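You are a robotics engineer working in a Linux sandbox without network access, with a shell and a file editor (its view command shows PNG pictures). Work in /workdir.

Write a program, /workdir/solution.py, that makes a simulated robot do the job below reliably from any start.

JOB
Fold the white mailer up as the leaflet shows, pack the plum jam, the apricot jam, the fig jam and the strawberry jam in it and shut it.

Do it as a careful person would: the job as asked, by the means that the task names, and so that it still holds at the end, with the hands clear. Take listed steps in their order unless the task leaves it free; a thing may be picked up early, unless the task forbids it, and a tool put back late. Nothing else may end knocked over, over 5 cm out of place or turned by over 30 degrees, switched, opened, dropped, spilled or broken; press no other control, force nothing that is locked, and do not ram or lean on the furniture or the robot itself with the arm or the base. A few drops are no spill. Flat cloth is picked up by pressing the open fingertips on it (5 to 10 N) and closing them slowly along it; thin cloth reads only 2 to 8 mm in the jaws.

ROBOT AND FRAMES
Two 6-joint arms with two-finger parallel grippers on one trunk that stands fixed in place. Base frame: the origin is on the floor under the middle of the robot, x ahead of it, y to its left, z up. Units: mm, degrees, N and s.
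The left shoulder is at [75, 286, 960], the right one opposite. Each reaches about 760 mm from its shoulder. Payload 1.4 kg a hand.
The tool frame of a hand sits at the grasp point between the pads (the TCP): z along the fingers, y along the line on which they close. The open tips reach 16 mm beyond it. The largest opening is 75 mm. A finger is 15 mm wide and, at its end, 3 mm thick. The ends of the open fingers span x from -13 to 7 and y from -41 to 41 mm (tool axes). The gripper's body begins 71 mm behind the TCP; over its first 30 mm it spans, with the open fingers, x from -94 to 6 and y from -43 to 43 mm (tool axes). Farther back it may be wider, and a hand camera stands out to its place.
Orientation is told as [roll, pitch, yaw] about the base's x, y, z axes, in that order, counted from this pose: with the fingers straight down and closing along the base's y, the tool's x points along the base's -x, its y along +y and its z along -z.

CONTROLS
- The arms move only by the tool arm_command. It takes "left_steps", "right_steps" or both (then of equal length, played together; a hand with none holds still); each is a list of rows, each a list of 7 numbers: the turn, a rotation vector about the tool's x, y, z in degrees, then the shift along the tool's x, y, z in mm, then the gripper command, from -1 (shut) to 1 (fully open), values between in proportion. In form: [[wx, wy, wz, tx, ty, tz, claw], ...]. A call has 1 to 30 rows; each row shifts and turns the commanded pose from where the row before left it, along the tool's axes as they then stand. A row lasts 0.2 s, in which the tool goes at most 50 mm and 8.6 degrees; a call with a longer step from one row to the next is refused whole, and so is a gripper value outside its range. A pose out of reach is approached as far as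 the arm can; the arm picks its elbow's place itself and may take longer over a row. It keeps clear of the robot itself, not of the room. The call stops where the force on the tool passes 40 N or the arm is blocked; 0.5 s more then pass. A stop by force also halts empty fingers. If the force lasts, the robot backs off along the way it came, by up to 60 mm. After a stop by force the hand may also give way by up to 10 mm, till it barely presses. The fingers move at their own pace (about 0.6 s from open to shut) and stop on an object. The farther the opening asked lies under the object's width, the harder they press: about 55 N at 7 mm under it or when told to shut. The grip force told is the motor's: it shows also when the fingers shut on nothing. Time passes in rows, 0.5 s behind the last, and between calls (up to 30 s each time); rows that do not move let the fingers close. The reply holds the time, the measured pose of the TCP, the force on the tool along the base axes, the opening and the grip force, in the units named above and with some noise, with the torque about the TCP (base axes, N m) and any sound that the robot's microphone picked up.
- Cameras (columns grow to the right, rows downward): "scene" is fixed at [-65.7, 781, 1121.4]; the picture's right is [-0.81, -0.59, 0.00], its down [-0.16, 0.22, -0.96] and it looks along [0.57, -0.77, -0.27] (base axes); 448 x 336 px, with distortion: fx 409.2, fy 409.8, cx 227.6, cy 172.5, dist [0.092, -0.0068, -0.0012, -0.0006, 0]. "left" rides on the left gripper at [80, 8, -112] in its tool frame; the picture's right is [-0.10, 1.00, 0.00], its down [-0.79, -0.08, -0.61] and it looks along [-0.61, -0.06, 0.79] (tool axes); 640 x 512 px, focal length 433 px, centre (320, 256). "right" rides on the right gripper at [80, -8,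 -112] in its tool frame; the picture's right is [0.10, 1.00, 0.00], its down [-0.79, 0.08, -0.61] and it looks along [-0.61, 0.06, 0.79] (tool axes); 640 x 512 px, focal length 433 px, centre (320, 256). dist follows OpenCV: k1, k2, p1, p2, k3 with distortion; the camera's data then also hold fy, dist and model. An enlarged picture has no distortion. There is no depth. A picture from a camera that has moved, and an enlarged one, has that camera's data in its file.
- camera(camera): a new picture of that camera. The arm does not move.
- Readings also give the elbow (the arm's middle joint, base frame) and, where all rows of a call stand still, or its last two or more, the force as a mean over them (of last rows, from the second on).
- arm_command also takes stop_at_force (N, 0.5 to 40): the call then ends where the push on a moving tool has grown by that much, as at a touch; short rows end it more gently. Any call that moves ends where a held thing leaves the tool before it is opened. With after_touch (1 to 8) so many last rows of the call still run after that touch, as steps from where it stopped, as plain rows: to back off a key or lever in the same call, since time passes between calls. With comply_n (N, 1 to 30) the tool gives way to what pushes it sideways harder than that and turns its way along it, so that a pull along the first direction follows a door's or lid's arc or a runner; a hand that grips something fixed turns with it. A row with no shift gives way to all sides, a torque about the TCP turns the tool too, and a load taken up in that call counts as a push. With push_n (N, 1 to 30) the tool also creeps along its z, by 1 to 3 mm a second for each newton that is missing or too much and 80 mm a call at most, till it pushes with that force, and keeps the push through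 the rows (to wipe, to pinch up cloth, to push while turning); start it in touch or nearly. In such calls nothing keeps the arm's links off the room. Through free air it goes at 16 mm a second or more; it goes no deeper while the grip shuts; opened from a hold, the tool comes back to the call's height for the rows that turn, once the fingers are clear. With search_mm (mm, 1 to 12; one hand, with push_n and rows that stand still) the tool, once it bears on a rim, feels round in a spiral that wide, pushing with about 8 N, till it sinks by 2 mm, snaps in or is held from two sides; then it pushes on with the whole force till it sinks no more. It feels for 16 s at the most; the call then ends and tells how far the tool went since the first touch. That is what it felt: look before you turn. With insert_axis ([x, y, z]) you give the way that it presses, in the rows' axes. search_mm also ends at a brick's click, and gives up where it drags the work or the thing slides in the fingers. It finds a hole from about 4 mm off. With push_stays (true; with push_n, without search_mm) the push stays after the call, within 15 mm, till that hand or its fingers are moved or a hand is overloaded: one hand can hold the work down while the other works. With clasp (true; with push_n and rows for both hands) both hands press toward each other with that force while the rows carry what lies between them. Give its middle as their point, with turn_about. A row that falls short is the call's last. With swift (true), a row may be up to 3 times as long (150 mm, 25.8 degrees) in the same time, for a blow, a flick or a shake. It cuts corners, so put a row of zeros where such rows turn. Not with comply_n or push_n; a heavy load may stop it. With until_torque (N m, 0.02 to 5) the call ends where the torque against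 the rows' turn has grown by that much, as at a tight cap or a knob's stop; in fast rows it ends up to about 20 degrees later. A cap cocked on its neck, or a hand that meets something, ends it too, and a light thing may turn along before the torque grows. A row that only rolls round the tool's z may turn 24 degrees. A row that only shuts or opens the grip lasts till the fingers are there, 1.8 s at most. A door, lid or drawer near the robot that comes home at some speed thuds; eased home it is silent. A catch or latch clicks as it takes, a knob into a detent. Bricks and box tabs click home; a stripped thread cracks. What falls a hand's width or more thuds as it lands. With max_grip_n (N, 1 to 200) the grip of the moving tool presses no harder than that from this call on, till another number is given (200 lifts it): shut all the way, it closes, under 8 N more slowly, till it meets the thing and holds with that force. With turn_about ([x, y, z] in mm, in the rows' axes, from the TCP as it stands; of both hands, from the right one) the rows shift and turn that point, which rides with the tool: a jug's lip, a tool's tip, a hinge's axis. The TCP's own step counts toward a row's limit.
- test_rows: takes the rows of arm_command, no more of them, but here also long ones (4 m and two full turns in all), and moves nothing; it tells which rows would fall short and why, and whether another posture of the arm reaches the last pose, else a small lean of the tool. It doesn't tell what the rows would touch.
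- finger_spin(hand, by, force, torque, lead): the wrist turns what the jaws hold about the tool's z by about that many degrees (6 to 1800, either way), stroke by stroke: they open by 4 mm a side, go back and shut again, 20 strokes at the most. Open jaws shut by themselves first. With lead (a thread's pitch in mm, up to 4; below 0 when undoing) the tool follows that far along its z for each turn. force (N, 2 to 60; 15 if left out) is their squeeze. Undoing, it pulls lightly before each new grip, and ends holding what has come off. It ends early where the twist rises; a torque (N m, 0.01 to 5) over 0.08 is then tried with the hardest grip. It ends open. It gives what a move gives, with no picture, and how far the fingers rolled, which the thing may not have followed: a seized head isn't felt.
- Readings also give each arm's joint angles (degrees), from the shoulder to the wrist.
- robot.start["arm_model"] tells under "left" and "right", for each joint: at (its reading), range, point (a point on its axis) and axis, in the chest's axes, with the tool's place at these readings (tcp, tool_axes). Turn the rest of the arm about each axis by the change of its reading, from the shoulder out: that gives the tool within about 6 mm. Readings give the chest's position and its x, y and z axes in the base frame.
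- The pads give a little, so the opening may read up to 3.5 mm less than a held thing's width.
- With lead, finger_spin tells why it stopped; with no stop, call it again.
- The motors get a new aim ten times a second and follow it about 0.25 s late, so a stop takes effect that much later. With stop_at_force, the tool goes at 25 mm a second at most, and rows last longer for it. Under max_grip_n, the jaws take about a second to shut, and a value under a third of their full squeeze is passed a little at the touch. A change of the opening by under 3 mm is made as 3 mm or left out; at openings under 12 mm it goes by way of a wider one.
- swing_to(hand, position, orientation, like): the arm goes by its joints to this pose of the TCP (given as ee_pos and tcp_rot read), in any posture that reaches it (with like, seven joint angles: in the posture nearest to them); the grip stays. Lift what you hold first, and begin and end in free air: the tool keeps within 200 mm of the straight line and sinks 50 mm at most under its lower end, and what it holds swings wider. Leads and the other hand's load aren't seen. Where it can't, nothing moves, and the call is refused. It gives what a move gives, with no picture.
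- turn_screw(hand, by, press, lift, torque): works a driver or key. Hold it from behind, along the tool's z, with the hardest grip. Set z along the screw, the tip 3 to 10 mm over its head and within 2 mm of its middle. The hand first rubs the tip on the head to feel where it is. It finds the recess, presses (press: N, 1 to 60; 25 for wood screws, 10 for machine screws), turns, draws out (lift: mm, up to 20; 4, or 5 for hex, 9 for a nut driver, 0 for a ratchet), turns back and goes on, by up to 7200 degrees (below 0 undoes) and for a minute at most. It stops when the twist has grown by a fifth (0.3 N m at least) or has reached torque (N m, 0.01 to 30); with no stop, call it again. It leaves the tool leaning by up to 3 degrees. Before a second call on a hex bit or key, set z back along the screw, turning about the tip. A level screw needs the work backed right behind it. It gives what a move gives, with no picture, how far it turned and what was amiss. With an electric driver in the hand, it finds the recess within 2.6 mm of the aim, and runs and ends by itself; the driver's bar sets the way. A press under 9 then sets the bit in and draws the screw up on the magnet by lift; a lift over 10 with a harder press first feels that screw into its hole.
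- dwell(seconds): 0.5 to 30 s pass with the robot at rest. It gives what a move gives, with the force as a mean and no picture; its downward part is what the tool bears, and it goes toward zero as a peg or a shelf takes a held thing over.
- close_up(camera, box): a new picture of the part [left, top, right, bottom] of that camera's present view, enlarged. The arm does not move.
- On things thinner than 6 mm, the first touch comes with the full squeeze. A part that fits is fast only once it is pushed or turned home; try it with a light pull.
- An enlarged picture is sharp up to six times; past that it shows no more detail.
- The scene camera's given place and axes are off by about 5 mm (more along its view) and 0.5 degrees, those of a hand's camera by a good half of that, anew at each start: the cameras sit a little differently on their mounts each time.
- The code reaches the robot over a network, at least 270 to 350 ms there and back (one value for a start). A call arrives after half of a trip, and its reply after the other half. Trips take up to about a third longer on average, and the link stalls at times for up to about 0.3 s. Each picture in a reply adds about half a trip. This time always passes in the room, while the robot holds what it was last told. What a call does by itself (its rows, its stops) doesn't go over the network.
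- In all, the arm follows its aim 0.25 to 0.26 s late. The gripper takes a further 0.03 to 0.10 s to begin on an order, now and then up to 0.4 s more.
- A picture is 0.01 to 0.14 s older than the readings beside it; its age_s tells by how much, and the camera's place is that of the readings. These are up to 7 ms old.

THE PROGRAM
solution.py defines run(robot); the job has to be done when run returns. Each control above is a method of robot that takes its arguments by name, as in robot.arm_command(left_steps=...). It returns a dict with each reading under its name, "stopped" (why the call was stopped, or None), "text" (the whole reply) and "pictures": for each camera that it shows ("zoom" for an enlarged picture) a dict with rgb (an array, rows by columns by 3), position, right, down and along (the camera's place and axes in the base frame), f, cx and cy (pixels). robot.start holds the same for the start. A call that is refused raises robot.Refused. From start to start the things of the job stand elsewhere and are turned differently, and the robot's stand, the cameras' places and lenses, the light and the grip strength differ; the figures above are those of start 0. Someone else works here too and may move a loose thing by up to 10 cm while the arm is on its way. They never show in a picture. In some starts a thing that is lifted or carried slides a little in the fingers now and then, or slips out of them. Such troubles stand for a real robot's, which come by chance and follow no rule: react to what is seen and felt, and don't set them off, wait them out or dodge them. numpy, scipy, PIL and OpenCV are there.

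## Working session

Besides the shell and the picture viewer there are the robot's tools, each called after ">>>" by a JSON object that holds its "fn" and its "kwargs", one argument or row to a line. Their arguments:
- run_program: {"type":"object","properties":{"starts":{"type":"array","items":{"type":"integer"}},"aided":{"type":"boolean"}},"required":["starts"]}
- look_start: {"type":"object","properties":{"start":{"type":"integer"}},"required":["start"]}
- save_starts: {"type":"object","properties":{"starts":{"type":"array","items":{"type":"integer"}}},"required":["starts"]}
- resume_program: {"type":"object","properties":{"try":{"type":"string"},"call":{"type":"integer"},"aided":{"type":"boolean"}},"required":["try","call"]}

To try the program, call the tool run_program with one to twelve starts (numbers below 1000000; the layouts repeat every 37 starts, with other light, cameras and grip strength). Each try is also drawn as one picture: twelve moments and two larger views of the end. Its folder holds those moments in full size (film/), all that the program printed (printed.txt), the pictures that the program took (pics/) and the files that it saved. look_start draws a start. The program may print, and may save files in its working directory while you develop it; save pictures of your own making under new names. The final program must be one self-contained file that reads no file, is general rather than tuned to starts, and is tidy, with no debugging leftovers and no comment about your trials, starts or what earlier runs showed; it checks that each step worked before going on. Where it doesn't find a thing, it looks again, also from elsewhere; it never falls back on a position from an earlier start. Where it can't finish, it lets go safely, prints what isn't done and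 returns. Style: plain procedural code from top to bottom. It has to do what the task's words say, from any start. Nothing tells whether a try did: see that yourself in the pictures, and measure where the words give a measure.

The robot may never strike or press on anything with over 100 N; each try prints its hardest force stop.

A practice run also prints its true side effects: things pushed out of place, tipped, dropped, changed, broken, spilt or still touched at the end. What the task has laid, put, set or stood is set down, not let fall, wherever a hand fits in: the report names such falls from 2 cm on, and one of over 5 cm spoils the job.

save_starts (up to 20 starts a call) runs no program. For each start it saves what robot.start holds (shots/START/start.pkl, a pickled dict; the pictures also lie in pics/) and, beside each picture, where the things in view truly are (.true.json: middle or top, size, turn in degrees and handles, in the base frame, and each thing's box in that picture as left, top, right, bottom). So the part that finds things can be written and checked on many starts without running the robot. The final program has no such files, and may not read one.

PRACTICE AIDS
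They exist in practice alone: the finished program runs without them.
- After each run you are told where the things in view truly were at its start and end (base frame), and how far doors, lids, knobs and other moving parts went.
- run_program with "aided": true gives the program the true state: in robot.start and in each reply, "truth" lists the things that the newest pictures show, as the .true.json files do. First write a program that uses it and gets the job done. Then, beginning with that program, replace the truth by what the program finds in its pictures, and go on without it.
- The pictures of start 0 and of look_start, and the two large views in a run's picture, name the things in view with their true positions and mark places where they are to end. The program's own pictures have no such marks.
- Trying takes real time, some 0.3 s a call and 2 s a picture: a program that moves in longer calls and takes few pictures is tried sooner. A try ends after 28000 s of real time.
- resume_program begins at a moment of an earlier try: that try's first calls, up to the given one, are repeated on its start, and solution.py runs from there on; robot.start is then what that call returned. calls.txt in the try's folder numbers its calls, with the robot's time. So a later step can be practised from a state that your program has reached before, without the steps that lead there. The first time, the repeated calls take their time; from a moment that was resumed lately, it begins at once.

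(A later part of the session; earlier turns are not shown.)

```bash
cd /workdir; cat src/e_find.py src/f_place.py
```

```text
# ---------------------------------------------------------------- finding things

JAR_TOP = TABLE + 52
LID_RADIUS = 18.8
YELLOW = np.array([-0.7, 1, -0.3])
# Marks on a jar's outline: how far toward the lid, the radius, the angle from the side that faces the eye, and whether on a rim.
JAR_MARKS = np.array([(*ring, angle, 1) for ring in ((23, LID_RADIUS), (12.8, 19), (-21, 19.5)) for angle in range(-72, 73, 16)]
                     + [(23, LID_RADIUS, angle, 1) for angle in range(116, 245, 16)]
                     + [(along, 21.5 if along < 10 else LID_RADIUS, angle, 0)
                        for along in range(-16, 21, 4) for angle in (-90, 90)])
SEATS = [(29, 32), (29, -32), (-22, 32), (-22, -32)]
LIKELY = [(420, 200), (420, 320), (400, 70), (520, 200), (320, 200)]
SURVEY = [(0, 0, 15, 310), (70, 0, 20, 290), (-70, 0, 20, 290), (0, 0, 35, 290), (60, 80, 25, 290), (-60, -80, 25, 290),
          (0, 0, 0, 330)]


def vantage(hand, target, yaw, toward, lean, distance):
    """The way point from which the camera sees the target just beyond the fingertips, or nearly; angles count from outward."""
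    azimuth = outward(hand, target)
    R = tool_axes(azimuth + yaw, azimuth + toward, lean)
    for nearer in range(0, 160, 20):
        p = target - nearer * heading(azimuth) - R @ (np.array([80, 0, -111]) + distance * np.array([-0.44, 0, 0.9]))
        if margin(hand, p, R) > 4 and room(hand, aim((p, R), 75), card_points(S.x), other_hand(hand), 0) > 15:
            return aim((p, R), 75)
    return None


def views_of(hand, target, postures):
    """Takes a picture of the target from each of these postures that can be had."""
    for posture in postures:
        point = vantage(hand, target, *posture)
        if point is not None:
            go(hand, point, rest=2)
            yield look(hand)


def follow(view):
    """Fits a view near the estimate, or farther off in case the mailer has been moved."""
    return best_fit(view, [(S.x[BOX], 20, 6), (S.x[BOX], 60, 12), (S.x[BOX], 135, 30)])


def see(view):
    """Follows the mailer in a view after it has been handled."""
    doubt(BOX, (4, 4, 1.5))
    for name, k in FOLD.items():
        if abs(fold(name)) > 10 and name not in S.locked:
            S.P[k, k] = max(S.P[k, k], 2.5 ** 2)
    return follow(view)


def survey(hand, names=()):
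    """Looks from above, and then from elsewhere, till the mailer and the angles of these creases have been seen."""
    if OTHER[hand] not in S.holding:
        park(OTHER[hand])
    for view in views_of(hand, world([40, 0, 20]), SURVEY):
        if see(view) and all(spread(name) < 5 for name in names):
            return
    raise Upset('the mailer cannot be made out')


def check(hand, angles):
    """Sees what a stroke has made of these creases, which should now be near these angles."""
    for name, angle in angles.items():
        expect(FOLD[name], angle, 30)
    if not see(look(hand)) or any(spread(name) > 5 for name in angles):
        survey(hand, angles)


def approach(hand, start):
    """Goes to where a stroke starts, and makes sure from there that the mailer is where it was planned for."""
    if OTHER[hand] not in S.holding:
        park(OTHER[hand])
    planned = start()
    go(hand, planned, rest=2)
    if not see(look(hand)):
        survey(hand)
        go(hand, start())
    if np.linalg.norm(start().p - planned.p) > 25:
        raise Upset('the mailer has been moved')


def locate(targets):
    """Looks for the mailer at these places, whichever way it may lie, and takes the way that two views bear out best."""
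    park('right')
    for target in targets:
        views = list(views_of('left', np.array([*target, TABLE]), [(0, 0, 5, 370), (70, 0, 15, 350)]))
        x, P, found = S.x, S.P, [(60, S.x, S.P)]
        for azimuth in range(0, 360 * bool(views), 40):
            S.x, S.P = x.copy(), P.copy()
            expect(BOX, (*target, azimuth), (200, 200, 90))
            if fit_view(views[0], 170, 20) > 0.5 and all(fit_view(view, 40, 8) > 0.5 for view in views[1:]):
                found.append((sum(support(S.x, view) for view in views), S.x, S.P))
        _, S.x, S.P = max(found, key=lambda fit: fit[0])
        if S.x is not x:
            S.x[BOX[2]] = wrapped(S.x[BOX[2]])
            return
    raise Unfinished('the mailer was not found')


def calibrate(hand):
    """Learns the arm's errors by looking at the flat blank in several postures."""
    middle = world([20, 0, 0])
    middle[0] = np.clip(middle[0], 380, 450)
    if hand == 'left':
        postures = [(80, 0, 15, 240), (60, 90, 25, 240), (0, -90, 25, 240), (-80, 0, 10, 260), (-70, -90, 20, 220),
                    (0, 90, 25, 220), (0, 180, 10, 240), (0, 0, 25, 240)]
    else:
        middle[1] = min(middle[1] - 50, 200)
        postures = [(0, 0, 20, 300), (-90, 0, 30, 240), (-90, 0, 42, 220), (-50, 20, 35, 240), (50, -20, 35, 240),
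                    (90, 0, 38, 240)]
    park(OTHER[hand])
    views = [view for view in views_of(hand, middle, postures) if follow(view)]
    if len(views) < 3:
        raise Unfinished(f'the {hand} camera does not show the blank')
    fit_fingertips(views)


def table_edge_in(view):
    """The x of the farthest line across the bare table at which the colour changes for good, or 0 if there is none."""
    xs = np.arange(120.0, S.x[BOX[0]] - 40, 2)
    x, y = np.meshgrid(xs, np.arange(-500.0, 700, 4))
    grid = np.dstack([x, y, np.full_like(x, TABLE)])
    bare = cdist(grid.reshape(-1, 3), card_points(S.x)[::3]).min(axis=1).reshape(x.shape) > 16
    pixels = project(view, camera_pose(S.x, view), grid)
    tones, seen = sample(view.tones, pixels) / [0.35, 0.2], bare & (sample(view.clear, pixels) > 0.99)
    steps = [np.abs(np.roll(tones, k, axis=1) - np.roll(tones, -k, axis=1)).max(axis=2) for k in (2, 4)]
    seen = np.roll(seen, 4, axis=1) & np.roll(seen, -4, axis=1)
    shares = np.sum(np.clip(np.min(steps, axis=0), 0, 1) * seen, axis=0) / np.maximum(seen.sum(axis=0), 35)
    return xs[4:-4][shares[4:-4] > 0.85].max(initial=0)


def find_table_edge():
    """The x of the table's near edge, looked for on both sides of the blank."""
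    edges = []
    for hand, s in SIDE.items():
        park(OTHER[hand])
        for x, yaw in ((230, 90), (310, 70)):
            target = np.array([x, S.x[BOX[1]] + 150 if s > 0 else -130, TABLE])
            edges += map(table_edge_in, views_of(hand, target, [(s * yaw, 0, 5, 320)]))
    return max(edges, default=0) or card_points(S.x)[:, 0].min() + 30


def lid_scores(view, middle, half):
    """A level millimetre grid round a point, and how much each of its places looks like the middle of an even, yellow disc."""
    steps = np.arange(-half - 32.0, half + 33)
    grid = np.stack(np.broadcast_arrays(middle[0] + steps, middle[1] + steps[:, None], middle[2]), axis=2)
    pixels = project(view, camera_pose(S.x, view), grid)
    colours = cv2.GaussianBlur(np.log(sample(view.rgb.astype(np.float32), pixels) + 12), (0, 0), 0.8)
    seen = sample(view.clear, pixels) > 0.99
    dy, dx = np.gradient(colours, axis=(0, 1))
    slope = np.mean((dx + 1j * dy) ** 2, axis=2)
    edge, yellow = np.abs(slope) / (np.abs(slope) + 0.025 ** 2), colours @ YELLOW
    spokes = np.arange(-30, 31) + 1j * np.arange(-30, 31)[:, None]
    rim, disc, around = np.exp(-(np.abs(spokes) - LID_RADIUS) ** 2), np.abs(spokes) < 16, np.abs(np.abs(spokes) - 26) < 3

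    def total(image, weights):
        return cv2.filter2D(np.float32(image * seen), -1, np.float32(weights), borderType=cv2.BORDER_CONSTANT)

    def mean(image, weights):
        return total(image, weights) / np.maximum(total(1, weights), 0.1 * weights.sum())

    roundness = sum(total(edge * wave(k * np.angle(slope)), rim * wave(2 * k * np.angle(spokes)))
                    for k in (1, 2, 3) for wave in (np.cos, np.sin)) / (3 * rim.sum())
    scores = roundness - 0.3 * mean(edge, disc) + np.clip(mean(yellow, disc) - mean(yellow, around), 0, 0.1)
    return grid[32:-32, 32:-32].reshape(-1, 3), scores[32:-32, 32:-32].ravel()


def lids_in(view, middle, half):
    """The middles of the lids of standing jars that a view shows within so far of a place.

    The round corners of the mailer's flaps look a little like lids, and so does the lid's end of a lying jar.
    """
    (places, scores), lids, eye = lid_scores(view, [*middle[:2], JAR_TOP], half + 18), [], camera_pose(S.x, view)[0]
    while scores.max() > 0.26:
        lid, weak = places[scores.argmax()], scores.max() < 0.4
        scores -= np.interp(np.linalg.norm(places - lid, axis=1), [36, 37, 55, 56], [1, 0.12, 0.12, 0])
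        if (np.abs(lid[:2] - middle[:2]).max() > half
                or first_panel(panel_poses(S.x), eye, lid[None] - eye)[0][0] in family('lid')):
            continue
        if not weak or lying_near(view, np.array([*lid[:2], TABLE + 24, 0]), 51, 180)[0] < 0.58:
            lids.append(lid[:2])
    return lids


def lid_near(view, place):
    """The middle of the lid that a close view shows at about this place, or None. Its size there tells its height."""
    rises, found = np.arange(-20.0, 11), []
    for rise in rises:
        places, scores = lid_scores(view, [*place[:2], JAR_TOP + rise], 32)
        found.append([*places[scores.argmax()], scores.max()])
    lids, scores = np.array(found)[:, :3], np.array(found)[:, 3]
    return np.average(lids, axis=0, weights=np.exp(scores / 0.03 - ((rises + 3) / 8) ** 2)) if scores.max() > 0.22 else None


def packed_jars():
    return [world([*seat, 0])[:2] for seat in SEATS if seat not in S.free]


def check_seats():
    """Sees which seats in the mailer are still free."""
    park('left')
    S.free = SEATS
    for view in islice(views_of('right', world([0, 0, 48]), SURVEY), 3):
        see(view)
        S.free = [seat for seat in S.free if not lids_in(view, world([*seat, 0]), 22)]
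        if not S.free:
            return


def find_jars():
    """Looks over the right half of the table till it has seen all the jars standing that are not packed; gives its views."""
    park('left')
    S.jars, views = [], []
    for posture in ((0, 0, 0, 300), (50, 0, 15, 300), (-50, 0, 15, 300), (0, 0, 30, 300)):
        for place in ((500, -200), (450, -320), (500, -70), (600, -200), (420, 20)):
            for view in views_of('right', np.array([*place, JAR_TOP]), [posture]):
                views.append(view)
                for lid in lids_in(view, place, 270):
                    if all(np.linalg.norm(lid - jar) > 32 for jar in S.jars + packed_jars()):
                        S.jars.append(lid)
                if len(S.jars) >= len(S.free):
                    return views
    return views


def find_tray():
    """Finds the middle and the axes of the square tray from the four jars that stand on it."""
    find_jars()
    if len(S.jars) < 4:
        raise Upset('not all the jars were seen')
    sides = [complex(*(a - b)) for a, b in product(S.jars, S.jars) if 60 < np.linalg.norm(a - b) < 100]
    S.tray = np.array([*np.mean(S.jars, axis=0), TABLE]), rot(np.angle(sum(side ** 4 for side in sides), deg=True) / 4 * UP)


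def lying_scores(view, jars, blur):
    """How well a view bears out that a jar lies at each of these places: x, y, z and the azimuth of its lid."""
    camera = camera_pose(S.x, view)
    colours = cv2.GaussianBlur(np.log(view.rgb.astype(np.float32) + 12), (0, 0), 0.9)
    dy, dx = np.gradient(colours, axis=(0, 1))
    slope = np.mean((dx + 1j * dy) ** 2, axis=2)
    slope *= view.clear / (np.abs(slope) + 0.02 ** 2)
    field = cv2.GaussianBlur(np.float32(np.dstack([slope.real, slope.imag, colours @ YELLOW])), (0, 0), blur)
    along, radius, angle, rim = JAR_MARKS.T
    marks, ways = np.c_[along, radius * cos(angle), radius * sin(angle)], np.c_[1 - rim, -rim * sin(angle), rim * cos(angle)]
    bands = [np.c_[np.full(10, height), marks[:10, 1:]] for height in (18, 0, -14)]
    scores = []
    for some in np.array_split(jars, len(jars) // 20000 + 1):
        axis, to_eye = np.c_[cos(some[:, 3]), sin(some[:, 3]), np.zeros(len(some))], camera[0] - some[:, :3]
        side = np.cross(axis, to_eye)
        side /= np.linalg.norm(side, axis=1)[:, None]
        axes = np.stack([axis, np.cross(side, axis), side], axis=1)
        pixels, ahead, *rings = (project(view, camera, some[:, None, :3] + points @ axes)
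                                 for points in (marks, marks + ways, *bands))
        values, way = sample(field, pixels), 2 * np.arctan2(*(ahead - pixels).T[::-1]).T
        edges = -values[..., 0] * np.cos(way) - values[..., 1] * np.sin(way)
        shown = (np.abs(angle) <= 90) | (np.sum(axis * to_eye, axis=1) > 30)[:, None]
        lid, waist, foot = (sample(field, ring)[..., 2].mean(axis=1) for ring in rings)
        scores.append(np.average(edges, axis=1, weights=shown) + np.clip(lid - (waist + foot) / 2, -0.15, 0.15) / 2)
    return np.concatenate(scores)


def lying_near(view, jar, half, turn):
    """The score and the place of the lying jar that fits a view best within so many mm and degrees of this one."""
    stages = [([np.arange(-half, half + 1, 3)] * 2 + [[0], np.arange(-turn, turn + 1, 15)], 2.5)]
    stages += [(np.outer([1, 1, 1.5, 3], step * np.arange(-2, 3)), blur) for step, blur in ((1.5, 1.5), (0.7, 1.0))]
    for steps, blur in stages:
        jars = jar + np.array(list(product(*steps)))
        scores = lying_scores(view, jars, blur)
        jar = jars[scores.argmax()]
    return scores.max(), jar


def find_fallen_jar(views):
    """The place of a jar that lies on its side. What looks most like one in these views is looked at closely."""
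    places = np.array(list(product(np.arange(S.edge, 760, 4), np.arange(-560, 260, 4), [TABLE + 24])))
    places = places[cdist(places[:, :2], [(0, 0), *S.jars, *packed_jars()]).min(axis=1) > 36]
    suspects = []
    for view in views:
        camera = camera_pose(S.x, view)
        seen = (sample(view.clear, project(view, camera, places)) > 0.99) & (np.linalg.norm(places - camera[0], axis=1) < 450)
        jars = np.array([(*place, azimuth) for place in places[seen] for azimuth in range(0, 360, 20)])
        suspects.append(lying_near(view, jars[lying_scores(view, jars, 2.0).argmax()], 0, 0))
    suspects.sort(key=lambda pair: -pair[0])
    suspects = [jar for k, (_, jar) in enumerate(suspects)
                if all(np.linalg.norm((jar - other)[:2]) > 30 for _, other in suspects[:k])]
    for jar in suspects[:4]:
        postures = [(yaw, 0, lean, 210) for lean in (20, 35) for yaw in (0, 60, -60)]
        fits = [lying_near(view, jar, 30, 180) for view in islice(views_of('right', jar[:3], postures), 3)]
        best, jar = max(fits, key=lambda pair: pair[0], default=(0, jar))
        if best > 0.47 and sum(score > 0.42 and np.abs(wrapped(seen - jar)).max() < 20 for score, seen in fits) >= 2:
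            return jar
    raise Unfinished('a jar was not found')


# ---------------------------------------------------------------- trying again, and putting the mailer where a stroke can be done

# The flaps that can be raised from flat: a point on the crease, the way that the flap lies from there, and its depth.
FLAPS = {('wing', 1): ((186, 76.7), 90, 51.8), ('wing', -1): ((186, -76.7), -90, 51.8), 'tuck': ((231, 0), 0, 56),
         'front': ((-57.5, 0), 180, 62.5), ('inner', 1): ((0, 158), 90, 58), ('inner', -1): ((0, -158), -90, 58)}
WINGS = [('wing', 1), ('wing', -1)]


def clear_hands():
    for hand in sorted(SIDE, key=lambda hand: hand in S.holding):
        withdraw(hand)


def recover():
    """After an upset: lets go, and sees how things stand."""
    doubt(BOX, (10, 10, 4))
    for hand in SIDE:
        try:
            clear_hands()
            return survey(hand, [name for name in CREASES if spread(name) > 20])
        except Upset:
            pass
    locate([S.x[BOX[:2]], *LIKELY])


def until(done, stroke, what, tries=4):
    """Repeats a stroke, which is told the number of the try, till its work is seen to be done."""
    for attempt in range(tries):
        if done():
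            return
        try:
            stroke(attempt)
        except Upset:
            recover()
    if not done():
        raise Unfinished(what)


def moved_with(points, place):
    """Where points that ride with the mailer come to when it is put at this place: x, y and azimuth."""
    return (points - box_frame(S.x)[0]) @ rot((place[2] - S.x[BOX[2]]) * UP).T + [*place[:2], TABLE]


def leeway(card, place, inset):
    """How far the mailer would be from other things at this place, and from coming within inset of the table's edge."""
    return min(to_things(moved_with(card, place)).min(), place[0] - S.edge - inset + 8)


def route(target):
    """Places for the mailer on its way to the target, bulging out where the straight way is not clear."""
    start, card, routes = S.x[BOX], card_points(S.x), []
    way = np.array([*(target - start)[:2], wrapped(target[2] - start[2])])
    shares = np.linspace(0, 1, int(max(abs(way[2]) / 8, np.linalg.norm(way[:2]) / 30)) + 3)[:, None]
    for bulge in ((0, 0), (0, 40), (-40, 0), (40, 0), (-40, 50), (40, 50), (0, 90), (-50, 100), (50, 100)):
        places = start + shares * way + sin(180 * shares) * [*bulge, 0]
        routes.append((min(5, *(leeway(card, place, 30) for place in places[1:-1])) - np.hypot(*bulge) / 50, places))
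    return max(routes, key=lambda pair: pair[0])[1]


def handles():
    """The flaps that stand firmly enough to drag the mailer by."""
    names = ['front'] if fold('back') > 20 else [*WINGS, 'front', 'tuck']
    return [name for name in names if 55 < fold(name) < 115]


def plan_slide(shift):
    def point(option, z=0, force=0, share=0):
        spot, yaw, lean = option
        azimuth = outward('left', world([*spot, 0])) - S.x[BOX[2]] + yaw
        result = at([*spot, CARD + z], tool_axes(azimuth, azimuth, lean), 70, 0, [0, 0, -force])
        result.p += share * shift
        return result

    options = [(abs(yaw) / 20 + abs(lean - 15) / 8 + np.hypot(spot[0] - 50, spot[1]) / 40, (spot, yaw, lean))
               for spot in product((50, 0, -35), (0, 45, -45)) for yaw in (0, -30, 30) for lean in (5, 15, 25, 35)]
    return easiest('left', point, options, lambda P: [P(0, 14), P(90)], further=lambda P: [P(0, 14, 1), P(90, 0, 1)])


def slide(target):
    """Presses the open fingertips on the flat blank and slides it toward a place; it follows them most of the way."""
    shift = np.array([*(target - S.x[BOX[:2]]), 0])
    P = plan_slide(shift).point
    approach('left', lambda: P(90))
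    move('left', [P(12), P(-1), P(0, 14)], 15, 2)
    way = [P(0, 14, 1), P(4, 0, 1), P(90, 0, 1)]
    S.x[BOX] += 0.7 * shift
    doubt(BOX, (30, 30, 10))
    move('left', way, 10)
    survey('left')


def plan_drag(hand, name, places):
    """Plans a drag through these places, or only through the first ones if the hand cannot follow so far."""
    crease, out, _ = FLAPS[name]

    def point(option, z=0, grip=2, shut=False, place=None):
        flip, slant, _ = option
        result = at([*crease, 22 + z], rot(slant * heading(out)) @ tool_axes(out + 90 * flip), grip, shut=shut)
        if place is not None:
            result.p, result.R = moved_with(result.p, place), rot((place[2] - S.x[BOX[2]]) * UP) @ result.R
        return result

    counts = {max(int(len(places) * share), 2) for share in (1, 0.75, 0.5, 0.3)}
    options = [(20 * (1 - count / len(places)) + abs(slant) / 6, (flip, slant, count))
               for flip in (1, -1) for slant in range(-36, 37, 6) for count in counts]
    return easiest(hand, point, options, lambda P: [P(0, 44), P(65, 44)],
                   further=lambda P: [P(z, place=place) for place in places[P.args[0][2] - 1:0:-2] for z in (0, 65)])


def drag(target):
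    """Drags the mailer by a standing flap toward a place, as far as one grip allows."""
    places = route(target)
    plan = max((plan_drag(hand, name, places) for hand in SIDE for name in handles()),
               key=lambda plan: plan.score + 3 * (plan.hand == 'left'))
    hand, P, places = plan.hand, plan.point, places[1:plan.option[2]]
    approach(hand, lambda: P(65, 44))
    move(hand, [P(0, 44)], 15)
    move(hand, [P(shut=True)], 15, 5, 30)
    if gap(hand) < 1.2:
        raise Upset('the jaws missed the flap')
    doubt(BOX, (30, 30, 10))
    move(hand, [P(2, shut=True, place=place) for place in places], 12, 2)
    S.x[BOX] = places[-1]
    move(hand, [P(), P(0, 40), P(0, 40), P(65, 44)], 15, 2, 200)
    check(hand, {})


def better_place(usual, planner, inset):
    """A place near the usual one at which the planner's strokes score well, or None if the present one will do."""
    x, card = S.x, card_points(S.x)
    usual = np.array([max(usual[0], S.edge + inset), *usual[1:]])

    def remoteness(place):
        return np.linalg.norm(np.array([*(place - usual)[:2], wrapped(place[2] - usual[2])]) / [45, 55, 18])

    def merit(place):
        S.x = x.copy()
        S.x[BOX] = place
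        score = min(planner().score, 11)
        S.x = x
        return score - remoteness(place)

    best, target = merit(x[BOX]) + 2.5 + min(leeway(card, x[BOX], inset), 0), None
    for steps in (product(range(-120, 121, 30), range(-120, 161, 40), range(-60, 61, 15)),
                  product((-15, 0, 15), (-20, 0, 20), (-7, 0, 7))):
        for place in sorted((usual if target is None else target) + np.array(list(steps)), key=remoteness):
            if 11 - remoteness(place) > best and remoteness(place) < max(6 - best / 2, 3) and leeway(card, place, inset) >= 7:
                best, target = max((best, target), (merit(place), place), key=lambda pair: pair[0])
    return target


def push_tray():
    """Pushes the tray a little way off, with the open fingertips at its rim."""
    middle, axes = S.tray
    azimuth = (np.degrees(np.arctan2(axes[1, 0], axes[0, 0])) + 75) % 90 - 75

    def point(lean, ahead, z):
        R = tool_axes(azimuth, azimuth, lean)
        return aim((middle + (ahead - 90) * heading(azimuth) + z * UP - R @ [-7, 0, TIP], R), 70)

    P = easiest('right', point, [(abs(lean - 30) / 5, lean) for lean in range(25, 46, 5)],
                lambda P: [P(-18, 90), P(-18, 20)]).point
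    park('left')
    go('right', P(-18, 90))
    S.pushed = True
    move('right', [P(-18, 8), P(-18, 8), P(34, 8), P(34, 8), P(18, 8), P(10, 110)], 8)
    find_tray()


def placed_for(usual, planner, inset=45):
    """The planner's plan, after the mailer has been dragged to a better place for it, or the tray pushed off, if need be."""
    for _ in range(4):
        target = better_place(usual, planner, inset) if handles() else None
        if target is None:
            break
        drag(target)
    plan = planner()
    if plan.score < -4 and not S.pushed and cdist([S.tray[0]], card_points(S.x)).min() < 170:
        push_tray()
        return placed_for(usual, planner, inset)
    if plan.score <= -15:
        raise Upset('a stroke cannot be reached')
    return plan
```

```bash
cd /workdir; cat src/g_fold.py
```

```text
# ---------------------------------------------------------------- creasing flaps that lie flat
# A crease keeps about 0.6 of what it is bent beyond 14 degrees, so a flap has to go far past upright to stay upright.

def plan_jaws(hand, name, keys):
    """Plans a stroke in which one fingertip pins the card inside a crease while the jaws tilt about it."""
    crease, out, _ = FLAPS[name]
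    way = heading(out)

    def point(option, inside, tilt, grip, z=0, press=0, shut=False, share=1):
        flip, slant = option
        aside = {'tuck': -30 * flip, 'front': -30}.get(name, 0)
        pivot = np.array([crease[0], crease[1] + aside, CARD + z + 4 * abs(sin(slant))]) - inside * way
        axes = rot(tilt * heading(out - 90)) @ rot(slant * way) @ tool_axes(out + 90 * flip)
        result = at(pivot, axes, grip, flip, [0, 0, -press], shut)
        result.off[1] *= share
        return result

    options = [(abs(slant) / 6, (flip, slant)) for flip in (1, -1) for slant in range(-35, 36, 5)]
    return easiest(hand, point, options, lambda P: [P(*key) for key in keys])


def plan_lift(hand, name):
    depth, tilt = FLAPS[name][2], 46 if name[0] == 'inner' else 54
    plan = plan_jaws(hand, name, [(65 - depth, -6, 75, 0, 16), (7, -6, 75, 70), (7, tilt, depth), (7, tilt, 75, 8)])
    plan.tilt = tilt
    return plan


def lift_flap(plan, name, attempt):
    """Hooks the free edge of a flat flap with one fingertip and swings it up, so that it keeps standing off the table."""
    hand, J, (crease, out, depth) = plan.hand, plan.point, FLAPS[name]
    bias, press = ((-2.6, 16), (-4, 16), (-3.2, 20), (-5, 18), (-1.5, 16))[attempt % 5]
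    wide, near = 65 - depth, depth + 5

    def hooked(angle, force):
        return J(inside, bias + angle, np.hypot(span - (depth - 1) * (1 - cos(angle)), (depth - 1) * sin(angle)), 0, force, True)

    approach(hand, lambda: J(wide, -6, 75, 70))
    doubt(FOLD[name], 25)
    move(hand, [J(wide, -6, 75, 20), J(wide, -6, 75, 5), J(wide, -6, 75, 3.5, 4, share=-1)], 12, 0, 9)
    for sweep in (15, 22):
        move(hand, [J(sweep, -6, near, 3, 4, share=-1)] * 2, 12, 1)
        inside = near / 2 - (fingertips(hand) - world([*crease, 0])) @ heading(S.x[BOX[2]] + out)
        if inside > 6:
            break
    move(hand, [J(inside, bias, near, -1, press, share=0.4)] * 2, 12, 0)
    span, tilt = gap(hand), bias + 14
    move(hand, [hooked(angle, press) for angle in (0, 0, 0.7, 1.5, 2.2, 3, 4, 6, 9, 14)], 10)
    if gap(hand) > depth - 8 and squeeze(hand) > 3:
        inside, span, tilt = inside + gap(hand) - span, gap(hand), plan.tilt
        move(hand, [hooked(angle, 20) for angle in np.linspace(16, tilt - bias, 8)], 10, 2, 12)
    span = gap(hand)
    move(hand, [J(inside, tilt, span, 3), J(inside, tilt, min(span + 14, 75), 4), J(inside, tilt, 75, 8),
                J(inside - 4, tilt / 2, 75, 30), J(inside - 4, 0, 75, 70)], 10, 2, 200)
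    check(hand, {name: 0.45 * tilt * (span > depth - 12)})


def plan_fold(hand, name, angle):
    depth = FLAPS[name][2]
    inside = 69 - depth * cos(angle)
    return plan_jaws(hand, name, [(inside, -1, 75, 0, 18), (inside, -1, 75, depth * sin(angle) + 45), (inside, 54, 50),
                                  (inside, 54, 8)])


def fold_flap(plan, name):
    """Gets a fingertip behind a flap that stands off the table and shuts the jaws over it.

    The tuck flap is folded less than the others: its spring against the front wall is what keeps the lid shut.
    """
    hand, J, depth, start = plan.hand, plan.point, FLAPS[name][2], fold(name)
    inside, height = 69 - depth * cos(start), depth * sin(start)
    most = 54 if name != 'tuck' else 47 if start < 50 else 49
    last_grip = 7 if name != 'tuck' else inside * cos(most) + 4.5
    approach(hand, lambda: J(inside, -1, 75, height + 45))
    doubt(FOLD[name], 35)
    arc = []
    for angle in np.arange(start + 2, 170, 4):
        edge = np.array([inside + depth * cos(angle), depth * sin(angle)])
        reach = np.sqrt(max(edge @ edge - height ** 2, 100))
        tilt = np.degrees(np.arctan2(edge[1], edge[0]) - np.arctan2(height, reach))
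        if tilt > most:
            break
        arc.append(J(inside, tilt, min(reach - 4, 75), 0, 20))
    move(hand, [J(inside, -1, 75, 15), J(inside, -1, 75, -2), J(inside, 1, 75, 0, 18)] + [J(inside, 1, 66, 0, 18)] * 2 + arc,
         12, 0, 10)
    move(hand, [J(inside, most, grip, 0, 17) for grip in np.linspace(max(reach - 6, last_grip), last_grip, 12)], 10, 3, 200)
    move(hand, [J(inside, most, last_grip + 23, 0, 10), J(inside, most - 15, 60, 0, 4), J(inside, 20, 75, 4),
                J(inside, 0, 75, 85)], 10, 2)
    check(hand, {name: 23 + most})


def plan_press(hand, name):
    depth = FLAPS[name][2]
    inside = min(depth + 6, 68 - depth * cos(fold(name)))
    plan = plan_jaws(hand, name, [(inside, 0, 75, 0, 16), (inside, 0, 75, depth + 30), (inside, 25, inside), (inside, 34, 36)])
    plan.inside = inside
    return plan


def press_flap(plan, name):
    """Presses a standing flap down nearly flat on its panel, after which it stays upright."""
    hand, J, depth, inside = plan.hand, plan.point, FLAPS[name][2], plan.inside
    approach(hand, lambda: J(inside, 0, 75, depth + 30))
    doubt(FOLD[name], 25)
    move(hand, [J(inside, 0, 75, 15), J(inside, 0, 75, -2), J(inside, 3, 75, 0, 16)], 12)
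    arc = [J(inside, 12, inside + 8, 0, 18), J(inside, 25, inside + 2, 0, 20)]
    for angle in np.linspace(125, 168, 9):
        radius = np.interp(angle, [125, 170], [0.6 * inside, depth - 11])
        du, dz = inside + radius * cos(angle) + 2 * sin(angle), radius * sin(angle) - 2 * cos(angle) - 1.4
        arc.append(J(inside, np.degrees(np.arctan2(dz, du)), np.hypot(du, dz) - 1, 0, 24, share=angle <= 140))
    move(hand, arc, 10, 4)
    move(hand, [J(inside, 30, 35, 0, 14), J(inside, 25, inside, 0, 6), J(inside, 8, 75, 2), J(inside - 5, 0, 75, depth + 35)],
         14, 2)
    S.pressed.add(name)
    check(hand, {name: 92})


def next_stroke(hand, name, attempt):
    """The planner and the stroke that take a flap one step further."""
    if fold(name) < 13:
        return lambda: plan_lift(hand, name), partial(lift_flap, name=name, attempt=attempt)
    if fold(name) < 60 or name not in WINGS:
        return lambda: plan_fold(hand, name, fold(name)), partial(fold_flap, name=name)
    return lambda: plan_press(hand, name), partial(press_flap, name=name)


def raise_handle(attempt):
    """Works on the flap that is best within reach, to drag the blank by. If none is, slides the blank nearer."""
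    def merit(choice):
        score = min(next_stroke(*choice, attempt)[0]().score, plan_fold(*choice, 25).score, 9)
        return score + 6 * (fold(choice[1]) >= 13) + 2 * (choice[0] == 'left') + 2 * (choice[1] in WINGS)

    choice = max(product(SIDE, [*WINGS, 'front', 'tuck']), key=merit)
    if merit(choice) < 4:
        return slide(np.array([max(365, S.edge + 45), 195]))
    planner, stroke = next_stroke(*choice, attempt)
    stroke(planner())


def raise_flap(name, least, usual):
    """Works on a flap till it stays at this angle or more; a wing also till it has been pressed."""
    def stroke(attempt):
        planner, work = next_stroke('left', name, attempt)
        work(placed_for(usual, planner))

    until(lambda: fold(name) >= least and (name in S.pressed or name not in WINGS), stroke, 'a flap could not be raised', 16)


def crease_flaps():
    """Creases what cannot be backed up later: the lid's wings and tuck, and the inner walls."""
    until(handles, raise_handle, 'no flap could be raised', 12)
    for name in sorted(WINGS, key=fold, reverse=True):
        raise_flap(name, 84, (365, 195, 12))
    for name in (('inner', 1), ('inner', -1)):
        raise_flap(name, 13, (385, 200, 8))
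    raise_flap('tuck', 60, (360, 185, 62))


# ---------------------------------------------------------------- the front and the back wall

def plan_hold(hand, options, grip, press, worker):
    """Plans how a hand presses the floor down with its fingertips, clear of the working hand."""
    def point(option, z=0, force=0):
        return at([*option[0], CARD + z], tool_axes(*option[1:]), grip, 0, [0, 0, -force])

    plan = easiest(hand, point, options, lambda P: [P(0, press), P(100)], worker)
    plan.press = press
    return plan


def hold_down(plan):
    hand, P = plan.hand, plan.point
    approach(hand, lambda: P(100))
    move(hand, [P(12), P(-2), P(0, plan.press)], 15)
    S.holding[hand] = S.aim[hand]


def with_holder(plan, holder):
    plan.holder, plan.score = holder, min(plan.score, holder.score + 3)
    return plan


def let_go(hand):
    """Lifts the holding hand straight up."""
    point = S.holding.pop(hand)
    move(hand, [shifted(point, 4 * UP), shifted(point, 100 * UP)], 15)


def plan_front_wall():
    def point(option, angle, force=0, up=0):
        place = [-57.5 - 48 * cos(angle) - 2 * sin(angle), -25, 1.4 + 48 * sin(angle) - 1.4 * cos(angle) + up]
        return at(place, tool_axes(*option), 0, 0, [force * sin(angle), 0, force * cos(angle)])

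    options = [(abs(lean - 25) / 4 + toward / 10, (yaw, toward, lean))
               for yaw in (90, 0, -90) for toward in (0, 15, 30, 45) for lean in (15, 25, 35)]
    plan = easiest('right', point, options, lambda P: [P(50, up=60), P(50), P(110), P(165)])
    azimuth = outward('left', world([60, 50, 0])) - S.x[BOX[2]]
    options = [(lean / 8 + abs(yaw) / 30 + abs(toward) / 30 + cost, (spot, azimuth + yaw, azimuth + toward, lean))
               for cost, spot in ((0, (42, 55)), (1, (85, 50))) for yaw in range(-90, 91, 30)
               for toward in range(-60, 61, 30) for lean in (10, 20, 30, 40)]
    return with_holder(plan, plan_hold('left', options, 0, 20, plan.bulk))


def raise_front_wall(_):
    """Presses the front wall far inward, so that it stays upright; that bends its ears back."""
    plan = placed_for((390, 160, 22), plan_front_wall)
    P = plan.point
    hold_down(plan.holder)
    approach('right', lambda: P(50, up=60))
    doubt(FOLD['front'], 25)
    for s in (1, -1):
        expect(FOLD['front ear', s], -40, 15)
    move('right', [P(50), P(75, 1), P(100, 3), P(120, 4), P(135, 5)], 12)
    for angle, force in ((145, 6), (153, 8), (160, 10), (163, 13), (163, 16)):
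        move('right', [P(angle, force)], 6, 4)
    move('right', [P(163, 16)] * 6 + [P(150, 3), P(120), P(90), P(60), P(60, up=60)], 12, 2)
    let_go('left')
    check('right', {'front': 95})


# How the back wall is swung over by the left wing: its angle, the lid's slope, how far the wrist leads that slope,
# and the push along u and z. The lead bends the lid's crease early, or wall and lid would jam in a straight line.
BACK_SWING = [(0, 0, 0, 0, 0), (10, 10, 0, 0, 1), (20, 20, 0, 0, 1), (30, 26, 0, -1, 1), (45, 33, 2, -3, 1), (60, 30, 6, -6, 1),
              (75, 22, 11, -9, 1), (90, 15, 14, -11, 0), (105, 14, 10, -9, -2), (120, 19, 3, -7, -5), (135, 26, 0, -6, -9),
              (148, 32, 0, -4, -12), (160, 36, 0, -2, -15), (166, 38, 0, -1, -18)]


def wing_point(option, s, angles, out=28, grip=2, shut=False, force=(0, 0, 0)):
    """A way point with the jaws astride a wing, the fingertips so far out from its crease."""
    flip, slant = option
    return on(('wing', s), angles, [182, s * (76.7 + out), 0], rot(slant * UP) @ tool_axes(flip, -90 * s, 90), grip, force, shut)


def plan_back_wall():
    def point(option, back, slope, wing=45, lead=0, **more):
        result = wing_point(option, 1, {'back': back, 'lid': slope - back, ('wing', 1): wing}, **more)
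        result.R = rot(lead * heading(S.x[BOX[2]] + 90)) @ result.R
        return result

    start = (fold('back'), fold('back') + fold('lid'), fold(('wing', 1)))
    plan = easiest('left', point, [(abs(slant - 10) / 2, (0, slant)) for slant in (10, 5, 15, 20)],
                   lambda P: [P(*start, out=100, grip=40), P(*start)],
                   further=lambda P: [P(*stage[:2], lead=stage[2]) for stage in BACK_SWING[1::3]]
                   + [P(86, 11, 72, out=95, grip=44)])
    options = [((lean - 30) / 4, ((-23, -5), 0, 0, lean)) for lean in (30, 34, 38, 42)]
    return with_holder(plan, plan_hold('right', options, 70, 22, plan.bulk))


def raise_back_wall(_):
    """Holds the lid by its left wing and drives the back wall far inward with it, so that the wall stays upright."""
    plan = placed_for((390, 160, 22), plan_back_wall)
    G, wing = plan.point, ('wing', 1)
    hold_down(plan.holder)
    holder = S.holding['right']
    start = (fold('back'), fold('back') + fold('lid'), fold(wing))
    approach('left', lambda: G(*start, out=100, grip=40))
    move('left', [G(*start, grip=40)], 15)
    move('left', [G(*start, shut=True)], 10, 3, 200)
    if gap('left') < 1.2:
        raise Upset('the jaws missed the wing')
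    doubt([FOLD['back'], FOLD['lid'], FOLD[wing]], 35)
    for s in (1, -1):
        expect(FOLD['back ear', s], -38, 15)
    stages = [stage for stage in BACK_SWING if stage[0] >= start[0]]
    for part in (stages[:-8], stages[-8:-4], stages[-4:-1], stages[-1:] * 8):
        if part:
            braced = aim((holder.p, holder.R), holder.grip, holder.force - part[-1][3] * heading(S.x[BOX[2]]))
            way = [G(back, slope, lead=lead, shut=True, force=(du, 0, dz)) for back, slope, lead, du, dz in part]
            drive({'left': way, 'right': [braced]}, 12)
            if np.linalg.norm(true_pose('left')[0] - S.aim['left'].p) > 34:
                raise Upset('the back wall has jammed')
    back_up = ([G(back, slope, shut=True) for back, slope in ((150, 36), (135, 36), (120, 32), (100, 22))]
               + [G(86, 11, 68, shut=True)])
    drive({'left': back_up, 'right': [holder]}, 12)
    move('left', [G(86, 11, 72, grip=44)] * 2 + [G(86, 11, 76, out=95, grip=44)], 12, 2)
    let_go('right')
    for name, angle in (('back', 84), ('lid', -74), (wing, 69), ('front', 81)):
        expect(FOLD[name], angle, 8)
    survey('left', ['back', 'lid'])


# ---------------------------------------------------------------- the sides

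PACKING_PLACE = (400, 100, 52)


def plan_ear(hand, wall):
    """Plans how one fingertip sweeps an ear in round the wall's end and the jaws pinch it to the wall."""
    s, k, name = SIDE[hand], 1 if wall == 'back' else -1, (wall + ' ear', SIDE[hand])

    def point(option, du, dv, grip, low=0, force=(0, 0), up=0):
        flip, yaw, roll, lean = option
        z = 33 - 21 * low
        axes = (rot([0, 12 * k * low, 0]) @ tool_axes(90 * s * flip + yaw, -90 * s + yaw, lean - (16 if flip > 0 else 2) * low)
                @ rot(roll * UP))
        place = [k * (57.5 + z * cos(fold(wall)) / sin(fold(wall)) + du), s * (84.8 + dv), z + up]
        return at(place, axes, grip, k * s * flip, [k * force[0], s * force[1], 0])

    behind = max(52 * sin(-fold(name)), 0) + 14
    options = [(abs(yaw) / 4 + abs(roll) / 4 + abs(lean - 44) / 3, (flip, yaw, roll, lean))
               for flip in (1, -1) for yaw in range(-15, 16, 5) for roll in (-10, -5, 0, 5, 10) for lean in (36, 40, 44, 48)]
    plan = easiest(hand, point, options, lambda P: [P(behind, 55, 15, 1, up=20), P(behind, 26, 15, 1), P(-20, 28, 40, 1),
                                                    P(-33, 2, 54), P(-26, -22, 44), P(-9, -22, 10), P(-30, 60, 54, up=60)])
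    plan.name = name
    return plan


def fold_ear(plan):
    hand, P = plan.hand, plan.point

    def swept(angle, grip, force=0.0, low=0.0, radius=33):
        return P(3 * cos(angle) - radius * sin(angle), radius * cos(angle) + 2 * sin(angle), grip, low,
                 (-force * cos(angle), -force * sin(angle)))

    approach(hand, lambda: P(-30, 60, 54, up=70))
    behind = max(52 * sin(-fold(plan.name)), 0) + 14
    doubt(FOLD[plan.name], 40)
    move(hand, [P(behind, 60, 15, 1, up=70), P(behind, 55, 15, 1, up=20), P(behind, 26, 15, 1)], 15)
    move(hand, [P(8, 32, 20, 1, (-3, 0))] + [swept(angle, grip, 3, 1, 35) for angle, grip in ((15, 28), (30, 36), (45, 44))], 10)
    move(hand, [swept(angle, grip, 3 + angle / 40, low) for angle, grip, low in ((60, 50, 0.6), (75, 54, 0.25), (90, 54, 0))], 10)
    move(hand, [swept(angle, grip, 3 + angle / 30) for angle, grip in ((105, 51), (120, 45), (133, 38))], 8)
    move(hand, [P(-20, -22, 25, 0, (0, -5)), P(-14, -22, 17, 0, (0, -3)), P(-9, -22, 11, 0, (0, -2))], 6, 3)
    move(hand, [P(-22, -22, 36), swept(120, 50), swept(90, 54), swept(65, 54, radius=36), P(-30, 60, 54, up=20),
                P(-30, 60, 54, up=70)], 10, 2)
    check(hand, {plan.name: 92})


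def wall_point(s, slant, v, z, grip, lean=0, force=(0, 0), u=36, finger=-1):
    """A way point with the jaws across a side wall, told for the fingertip nearer the middle; the hand comes from the front."""
    return at([u, s * v, z], rot([-s * lean, 0, 0]) @ tool_axes(0, 0, slant), grip, finger * s, [0, s * force[0], force[1]])


def palm_point(s, z, grip, u=36, press=0):
    """The jaws astride the rolled side wall, so slanted that the palm between them bears on its top."""
    point = wall_point(s, 50, 89 - grip, z, grip, 0, (0, -press), u)
    point.off = np.array([6, 0, -66.0])
    return point


def plan_roll(hand):
    s = SIDE[hand]
    keys = [(230, 5, 0, 15), (195, 25, 0, 30), (150, 80, 0, 45), (92, 100, 0, 45), (56, 80, 50, 40), (52, 52, 42, 18),
            (77, 24, 14), (170, 110, 60, 30)]
    return easiest(hand, partial(wall_point, s), [(abs(slant - 25) / 5, slant) for slant in range(10, 41, 5)],
                   lambda P: [P(*key) for key in keys],
                   further=lambda P: [palm_point(s, 18, 10, press=25), palm_point(s, 90, 36, 0)])


def roll_over(plan):
    """Swings the outer wall up and rolls the inner wall over the ears, till the jaws are astride both."""
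    hand, P, outer = plan.hand, plan.point, ('outer', SIDE[plan.hand])
    approach(hand, lambda: P(170, 110, 60, 30))
    start = fold(outer)
    doubt([FOLD[name, SIDE[hand]] for name in ('outer', 'top', 'inner')], 35)
    if start < 20:
        move(hand, [P(230, 50, 0, 15), P(230, 12, 0, 15), P(230, 5, 0, 15)], 15, 2)
        move(hand, [P(212, 5, 0, 20), P(206, 6, 0, 22)], 8)
        arc = [P(88.2 + radius * cos(angle), radius * sin(angle), 0, lean, (-sin(angle), cos(angle)))
               for angle, radius, lean in ((8, 114, 26), (14, 110, 32), (22, 104, 38), (30, 100, 45), (45, 100, 45),
                                           (60, 100, 45), (75, 100, 45), (88, 100, 45))]
        move(hand, arc[:3], 8)
        move(hand, arc[3:] + [P(70, 90, 40, 45, (-2, -1))], 10, 0)
    else:
        move(hand, [P(175, 60, 75, 48, finger=1), P(160, 30, 75, 48, finger=1)], 15)
        move(hand, [P(90.2 + 45 * cos(angle), 45 * sin(angle) - 2, 75, 48, finger=1)
                    for angle in np.linspace(max(start - 12, 25), 88, 6)], 10)
    move(hand, [P(*key) for key in ((56, 80, 50, 40, (-2, -2)), (50, 68, 48, 30, (-2, -3)), (52, 52, 42, 18, (-2, -3)),
                                    (58, 36, 36, 10, (-2, -2)), (64, 26, 29, 5, (-2, -1)))], 8)
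    move(hand, [P(71, 28, 20), P(76, 33, 13), P(77, 36, 11)], 4, 2)


def press_wall(hand, u, grip, presses):
    """Bears on the rolled wall harder and harder, rocking a little, till a click is heard that was not heard before."""
    clicked = S.clicked
    try:
        for k, press in enumerate(presses):
            move(hand, [palm_point(SIDE[hand], 19, grip, u + 3 * (-1) ** k * (press > 12), press)], 5, 2)
            if S.clicked != clicked or felt(hand) > 32:
                break
    except Upset:
        pass


def latch(hand):
    """Pinches the rolled wall just so far that its tabs are over their slots, and presses it home.

    Where the tabs have caught on the floor short of the slots, the jaws comb the inner wall up to free them.
    """
    W, pinch = partial(palm_point, SIDE[hand]), 8.6
    for u in (30, 26, 34, 30, 24, 36, 30):
        move(hand, [W(30, 14, u)], 6, 2, 200)
        if not S.clicked:
            set_jaws(hand, pinch)
            if gap(hand) > 10.6:
                move(hand, [W(30, 22, u), W(24, 22, u), W(30, 15, u), W(40, pinch, u)], 4, 5)
            miss = gap(hand) - 9.5
            if -0.5 < miss < 0.7:
                press_wall(hand, u, pinch, (4, 10, 16, 21, 25, 28, 30, 30, 32))
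            pinch -= np.clip(miss, -0.7, 0.7)
            set_jaws(hand, 14)
        if S.clicked:
            press_wall(hand, u, 14, (12, 22, 28, 28))
            break
    move(hand, [W(22, 14, 30), W(24, 20, 30), W(26, 30, 30), W(45, 36, 20), W(90, 36, 0)], 10)


def plan_wall_grip(hand, worker):
    """Plans how a hand holds the mailer by the finished side wall, tilted a little to keep the other side down."""
    def point(slant, back, grip, shut=False):
        result = wall_point(SIDE[hand], slant, 85, 26 + back * cos(slant), grip, -1.5, (0, -4 * shut), 25 - back * sin(slant), 0)
        result.shut = shut
        return result

    return easiest(hand, point, [(abs(slant - 42) / 5, slant) for slant in range(22, 51, 4)], lambda P: [P(90, 36)], worker,
                   lambda P: [P(0, 10)])


def grip_wall(plan):
    hand, P = plan.hand, plan.point
    approach(hand, lambda: P(90, 36))
    move(hand, [P(0, 36)], 12)
    move(hand, [P(0, 9, True)], 12, 5, 25)
    if not 5 < gap(hand) < 14:
        raise Upset('the jaws missed the side wall')
    S.holding[hand] = S.aim[hand]


def plan_side(hand):
    plans = [plan_roll(hand)]
    for wall in ('back', 'front'):
        if plans[-1].score <= -15:
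            return plans[-1]
        plans.append(plan_ear(hand, wall))
    plan = SimpleNamespace(score=min(plan.score for plan in plans), bulk=np.vstack([plan.bulk for plan in plans]))
    if hand == 'left':
        return with_holder(plan, plan_wall_grip('right', plan.bulk))
    options = [(abs(lean - 25) / 8 + abs(yaw) / 10, ((0, v), flip + yaw, yaw - 90, lean))
               for v in (62, 50) for flip in (90, -90) for yaw in (0, -15, 15, -30, 30) for lean in (5, 15, 25, 35, 42)]
    return with_holder(plan, plan_hold('left', options, 50, 22, plan.bulk))


def close_side(hand, _):
    """Folds the two ears of the hand's own side in and locks the side wall over them, while the other hand holds the mailer."""
    s, other = SIDE[hand], OTHER[hand]
    holder = placed_for((390, 150, 10) if s > 0 else (390, 195, 0), lambda: plan_side(hand), 30).holder
    (grip_wall if s > 0 else hold_down)(holder)
    for _ in range(5):
        walls = [wall for wall in ('front', 'back') if fold((wall + ' ear', s)) < 84]
        if not walls or fold(('outer', s)) > 20:
            break
        fold_ear(plan_ear(hand, walls[0]))
    else:
        raise Upset('an ear does not stay in')
    S.clicked = False
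    roll_over(plan_roll(hand))
    latch(hand)
    clicked, parts = S.clicked, ['front', 'back', *((part, s) for part in ('front ear', 'back ear', 'outer', 'top', 'inner'))]
    for name in parts if clicked else ():
        expect(FOLD[name], 90, 1)
    for name, sprung in (('outer', 45), ('top', 37), ('inner', 75)) if not clicked else ():
        expect(FOLD[name, s], sprung, 20)
    park(hand)
    if s > 0:
        S.holding.pop(other)
        move(other, [holder.point(0, 36)] * 3 + [holder.point(90, 36)], 12, 1, 200)
    else:
        let_go(other)
    check(other, {('outer', s): fold(('outer', s))})
    if clicked and fold(('outer', s)) > 82:
        for name in parts:
            expect(FOLD[name], 90, 0)
            S.locked.add(name)


def plan_square(s):
    """Plans how a wing that has come to lean outward is bent so far inward that it springs back to upright."""
    start = fold(('wing', s))
    peak = start + 16 + (94 - start) / 0.6

    def point(option, angle, **more):
        return wing_point(option, s, {('wing', s): angle}, **more)

    options = [(abs(slant) / 6, (flip, slant)) for flip in (0, 180) for slant in range(-36, 37, 6)]
    plan = max((easiest(hand, point, options, lambda P: [P(start, out=90, grip=40), P(start), P(peak), P(90, out=90, grip=40)])
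                for hand in SIDE), key=lambda plan: plan.score)
    plan.start, plan.peak = start, peak
    return plan


def square_wing(s, _):
    plan = placed_for(PACKING_PLACE, lambda: plan_square(s), 105)
    hand, P, start, peak = plan.hand, plan.point, plan.start, plan.peak
    approach(hand, lambda: P(start, out=90, grip=40))
    move(hand, [P(start, grip=40)], 15)
    move(hand, [P(start, shut=True)], 10, 3, 200)
    doubt(FOLD['wing', s], 25)
    move(hand, [P(angle, shut=True) for angle in [*np.linspace(start, peak, 6), peak, peak, (peak + 90) / 2, 90]], 10)
    move(hand, [P(90, grip=40)] * 2 + [P(90, out=90, grip=40)], 12, 2)
    check(hand, {('wing', s): 90})


def square_wings():
    """Sees to it that the lid's wings will go inside the side walls."""
    for name in [*WINGS, 'tuck']:
        doubt(FOLD[name], 8)
    until(lambda: max(map(spread, WINGS)) < 5, lambda _: survey('left', WINGS), 'the lid cannot be made out')
    for s in (1, -1):
        until(lambda: fold(('wing', s)) > 84, partial(square_wing, s), 'a wing of the lid leans outward')


def fold_up():
    crease_flaps()
    raise_flap('front', 64, (360, 185, 62))
    until(lambda: fold('front') > 81, raise_front_wall, 'the front wall does not stay up')
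    until(lambda: fold('back') > 74, raise_back_wall, 'the back wall does not stay up')
    for hand in ('right', 'left'):
        until(lambda: ('outer', SIDE[hand]) in S.locked, partial(close_side, hand), f'the {hand} side wall is not locked')
    square_wings()
```

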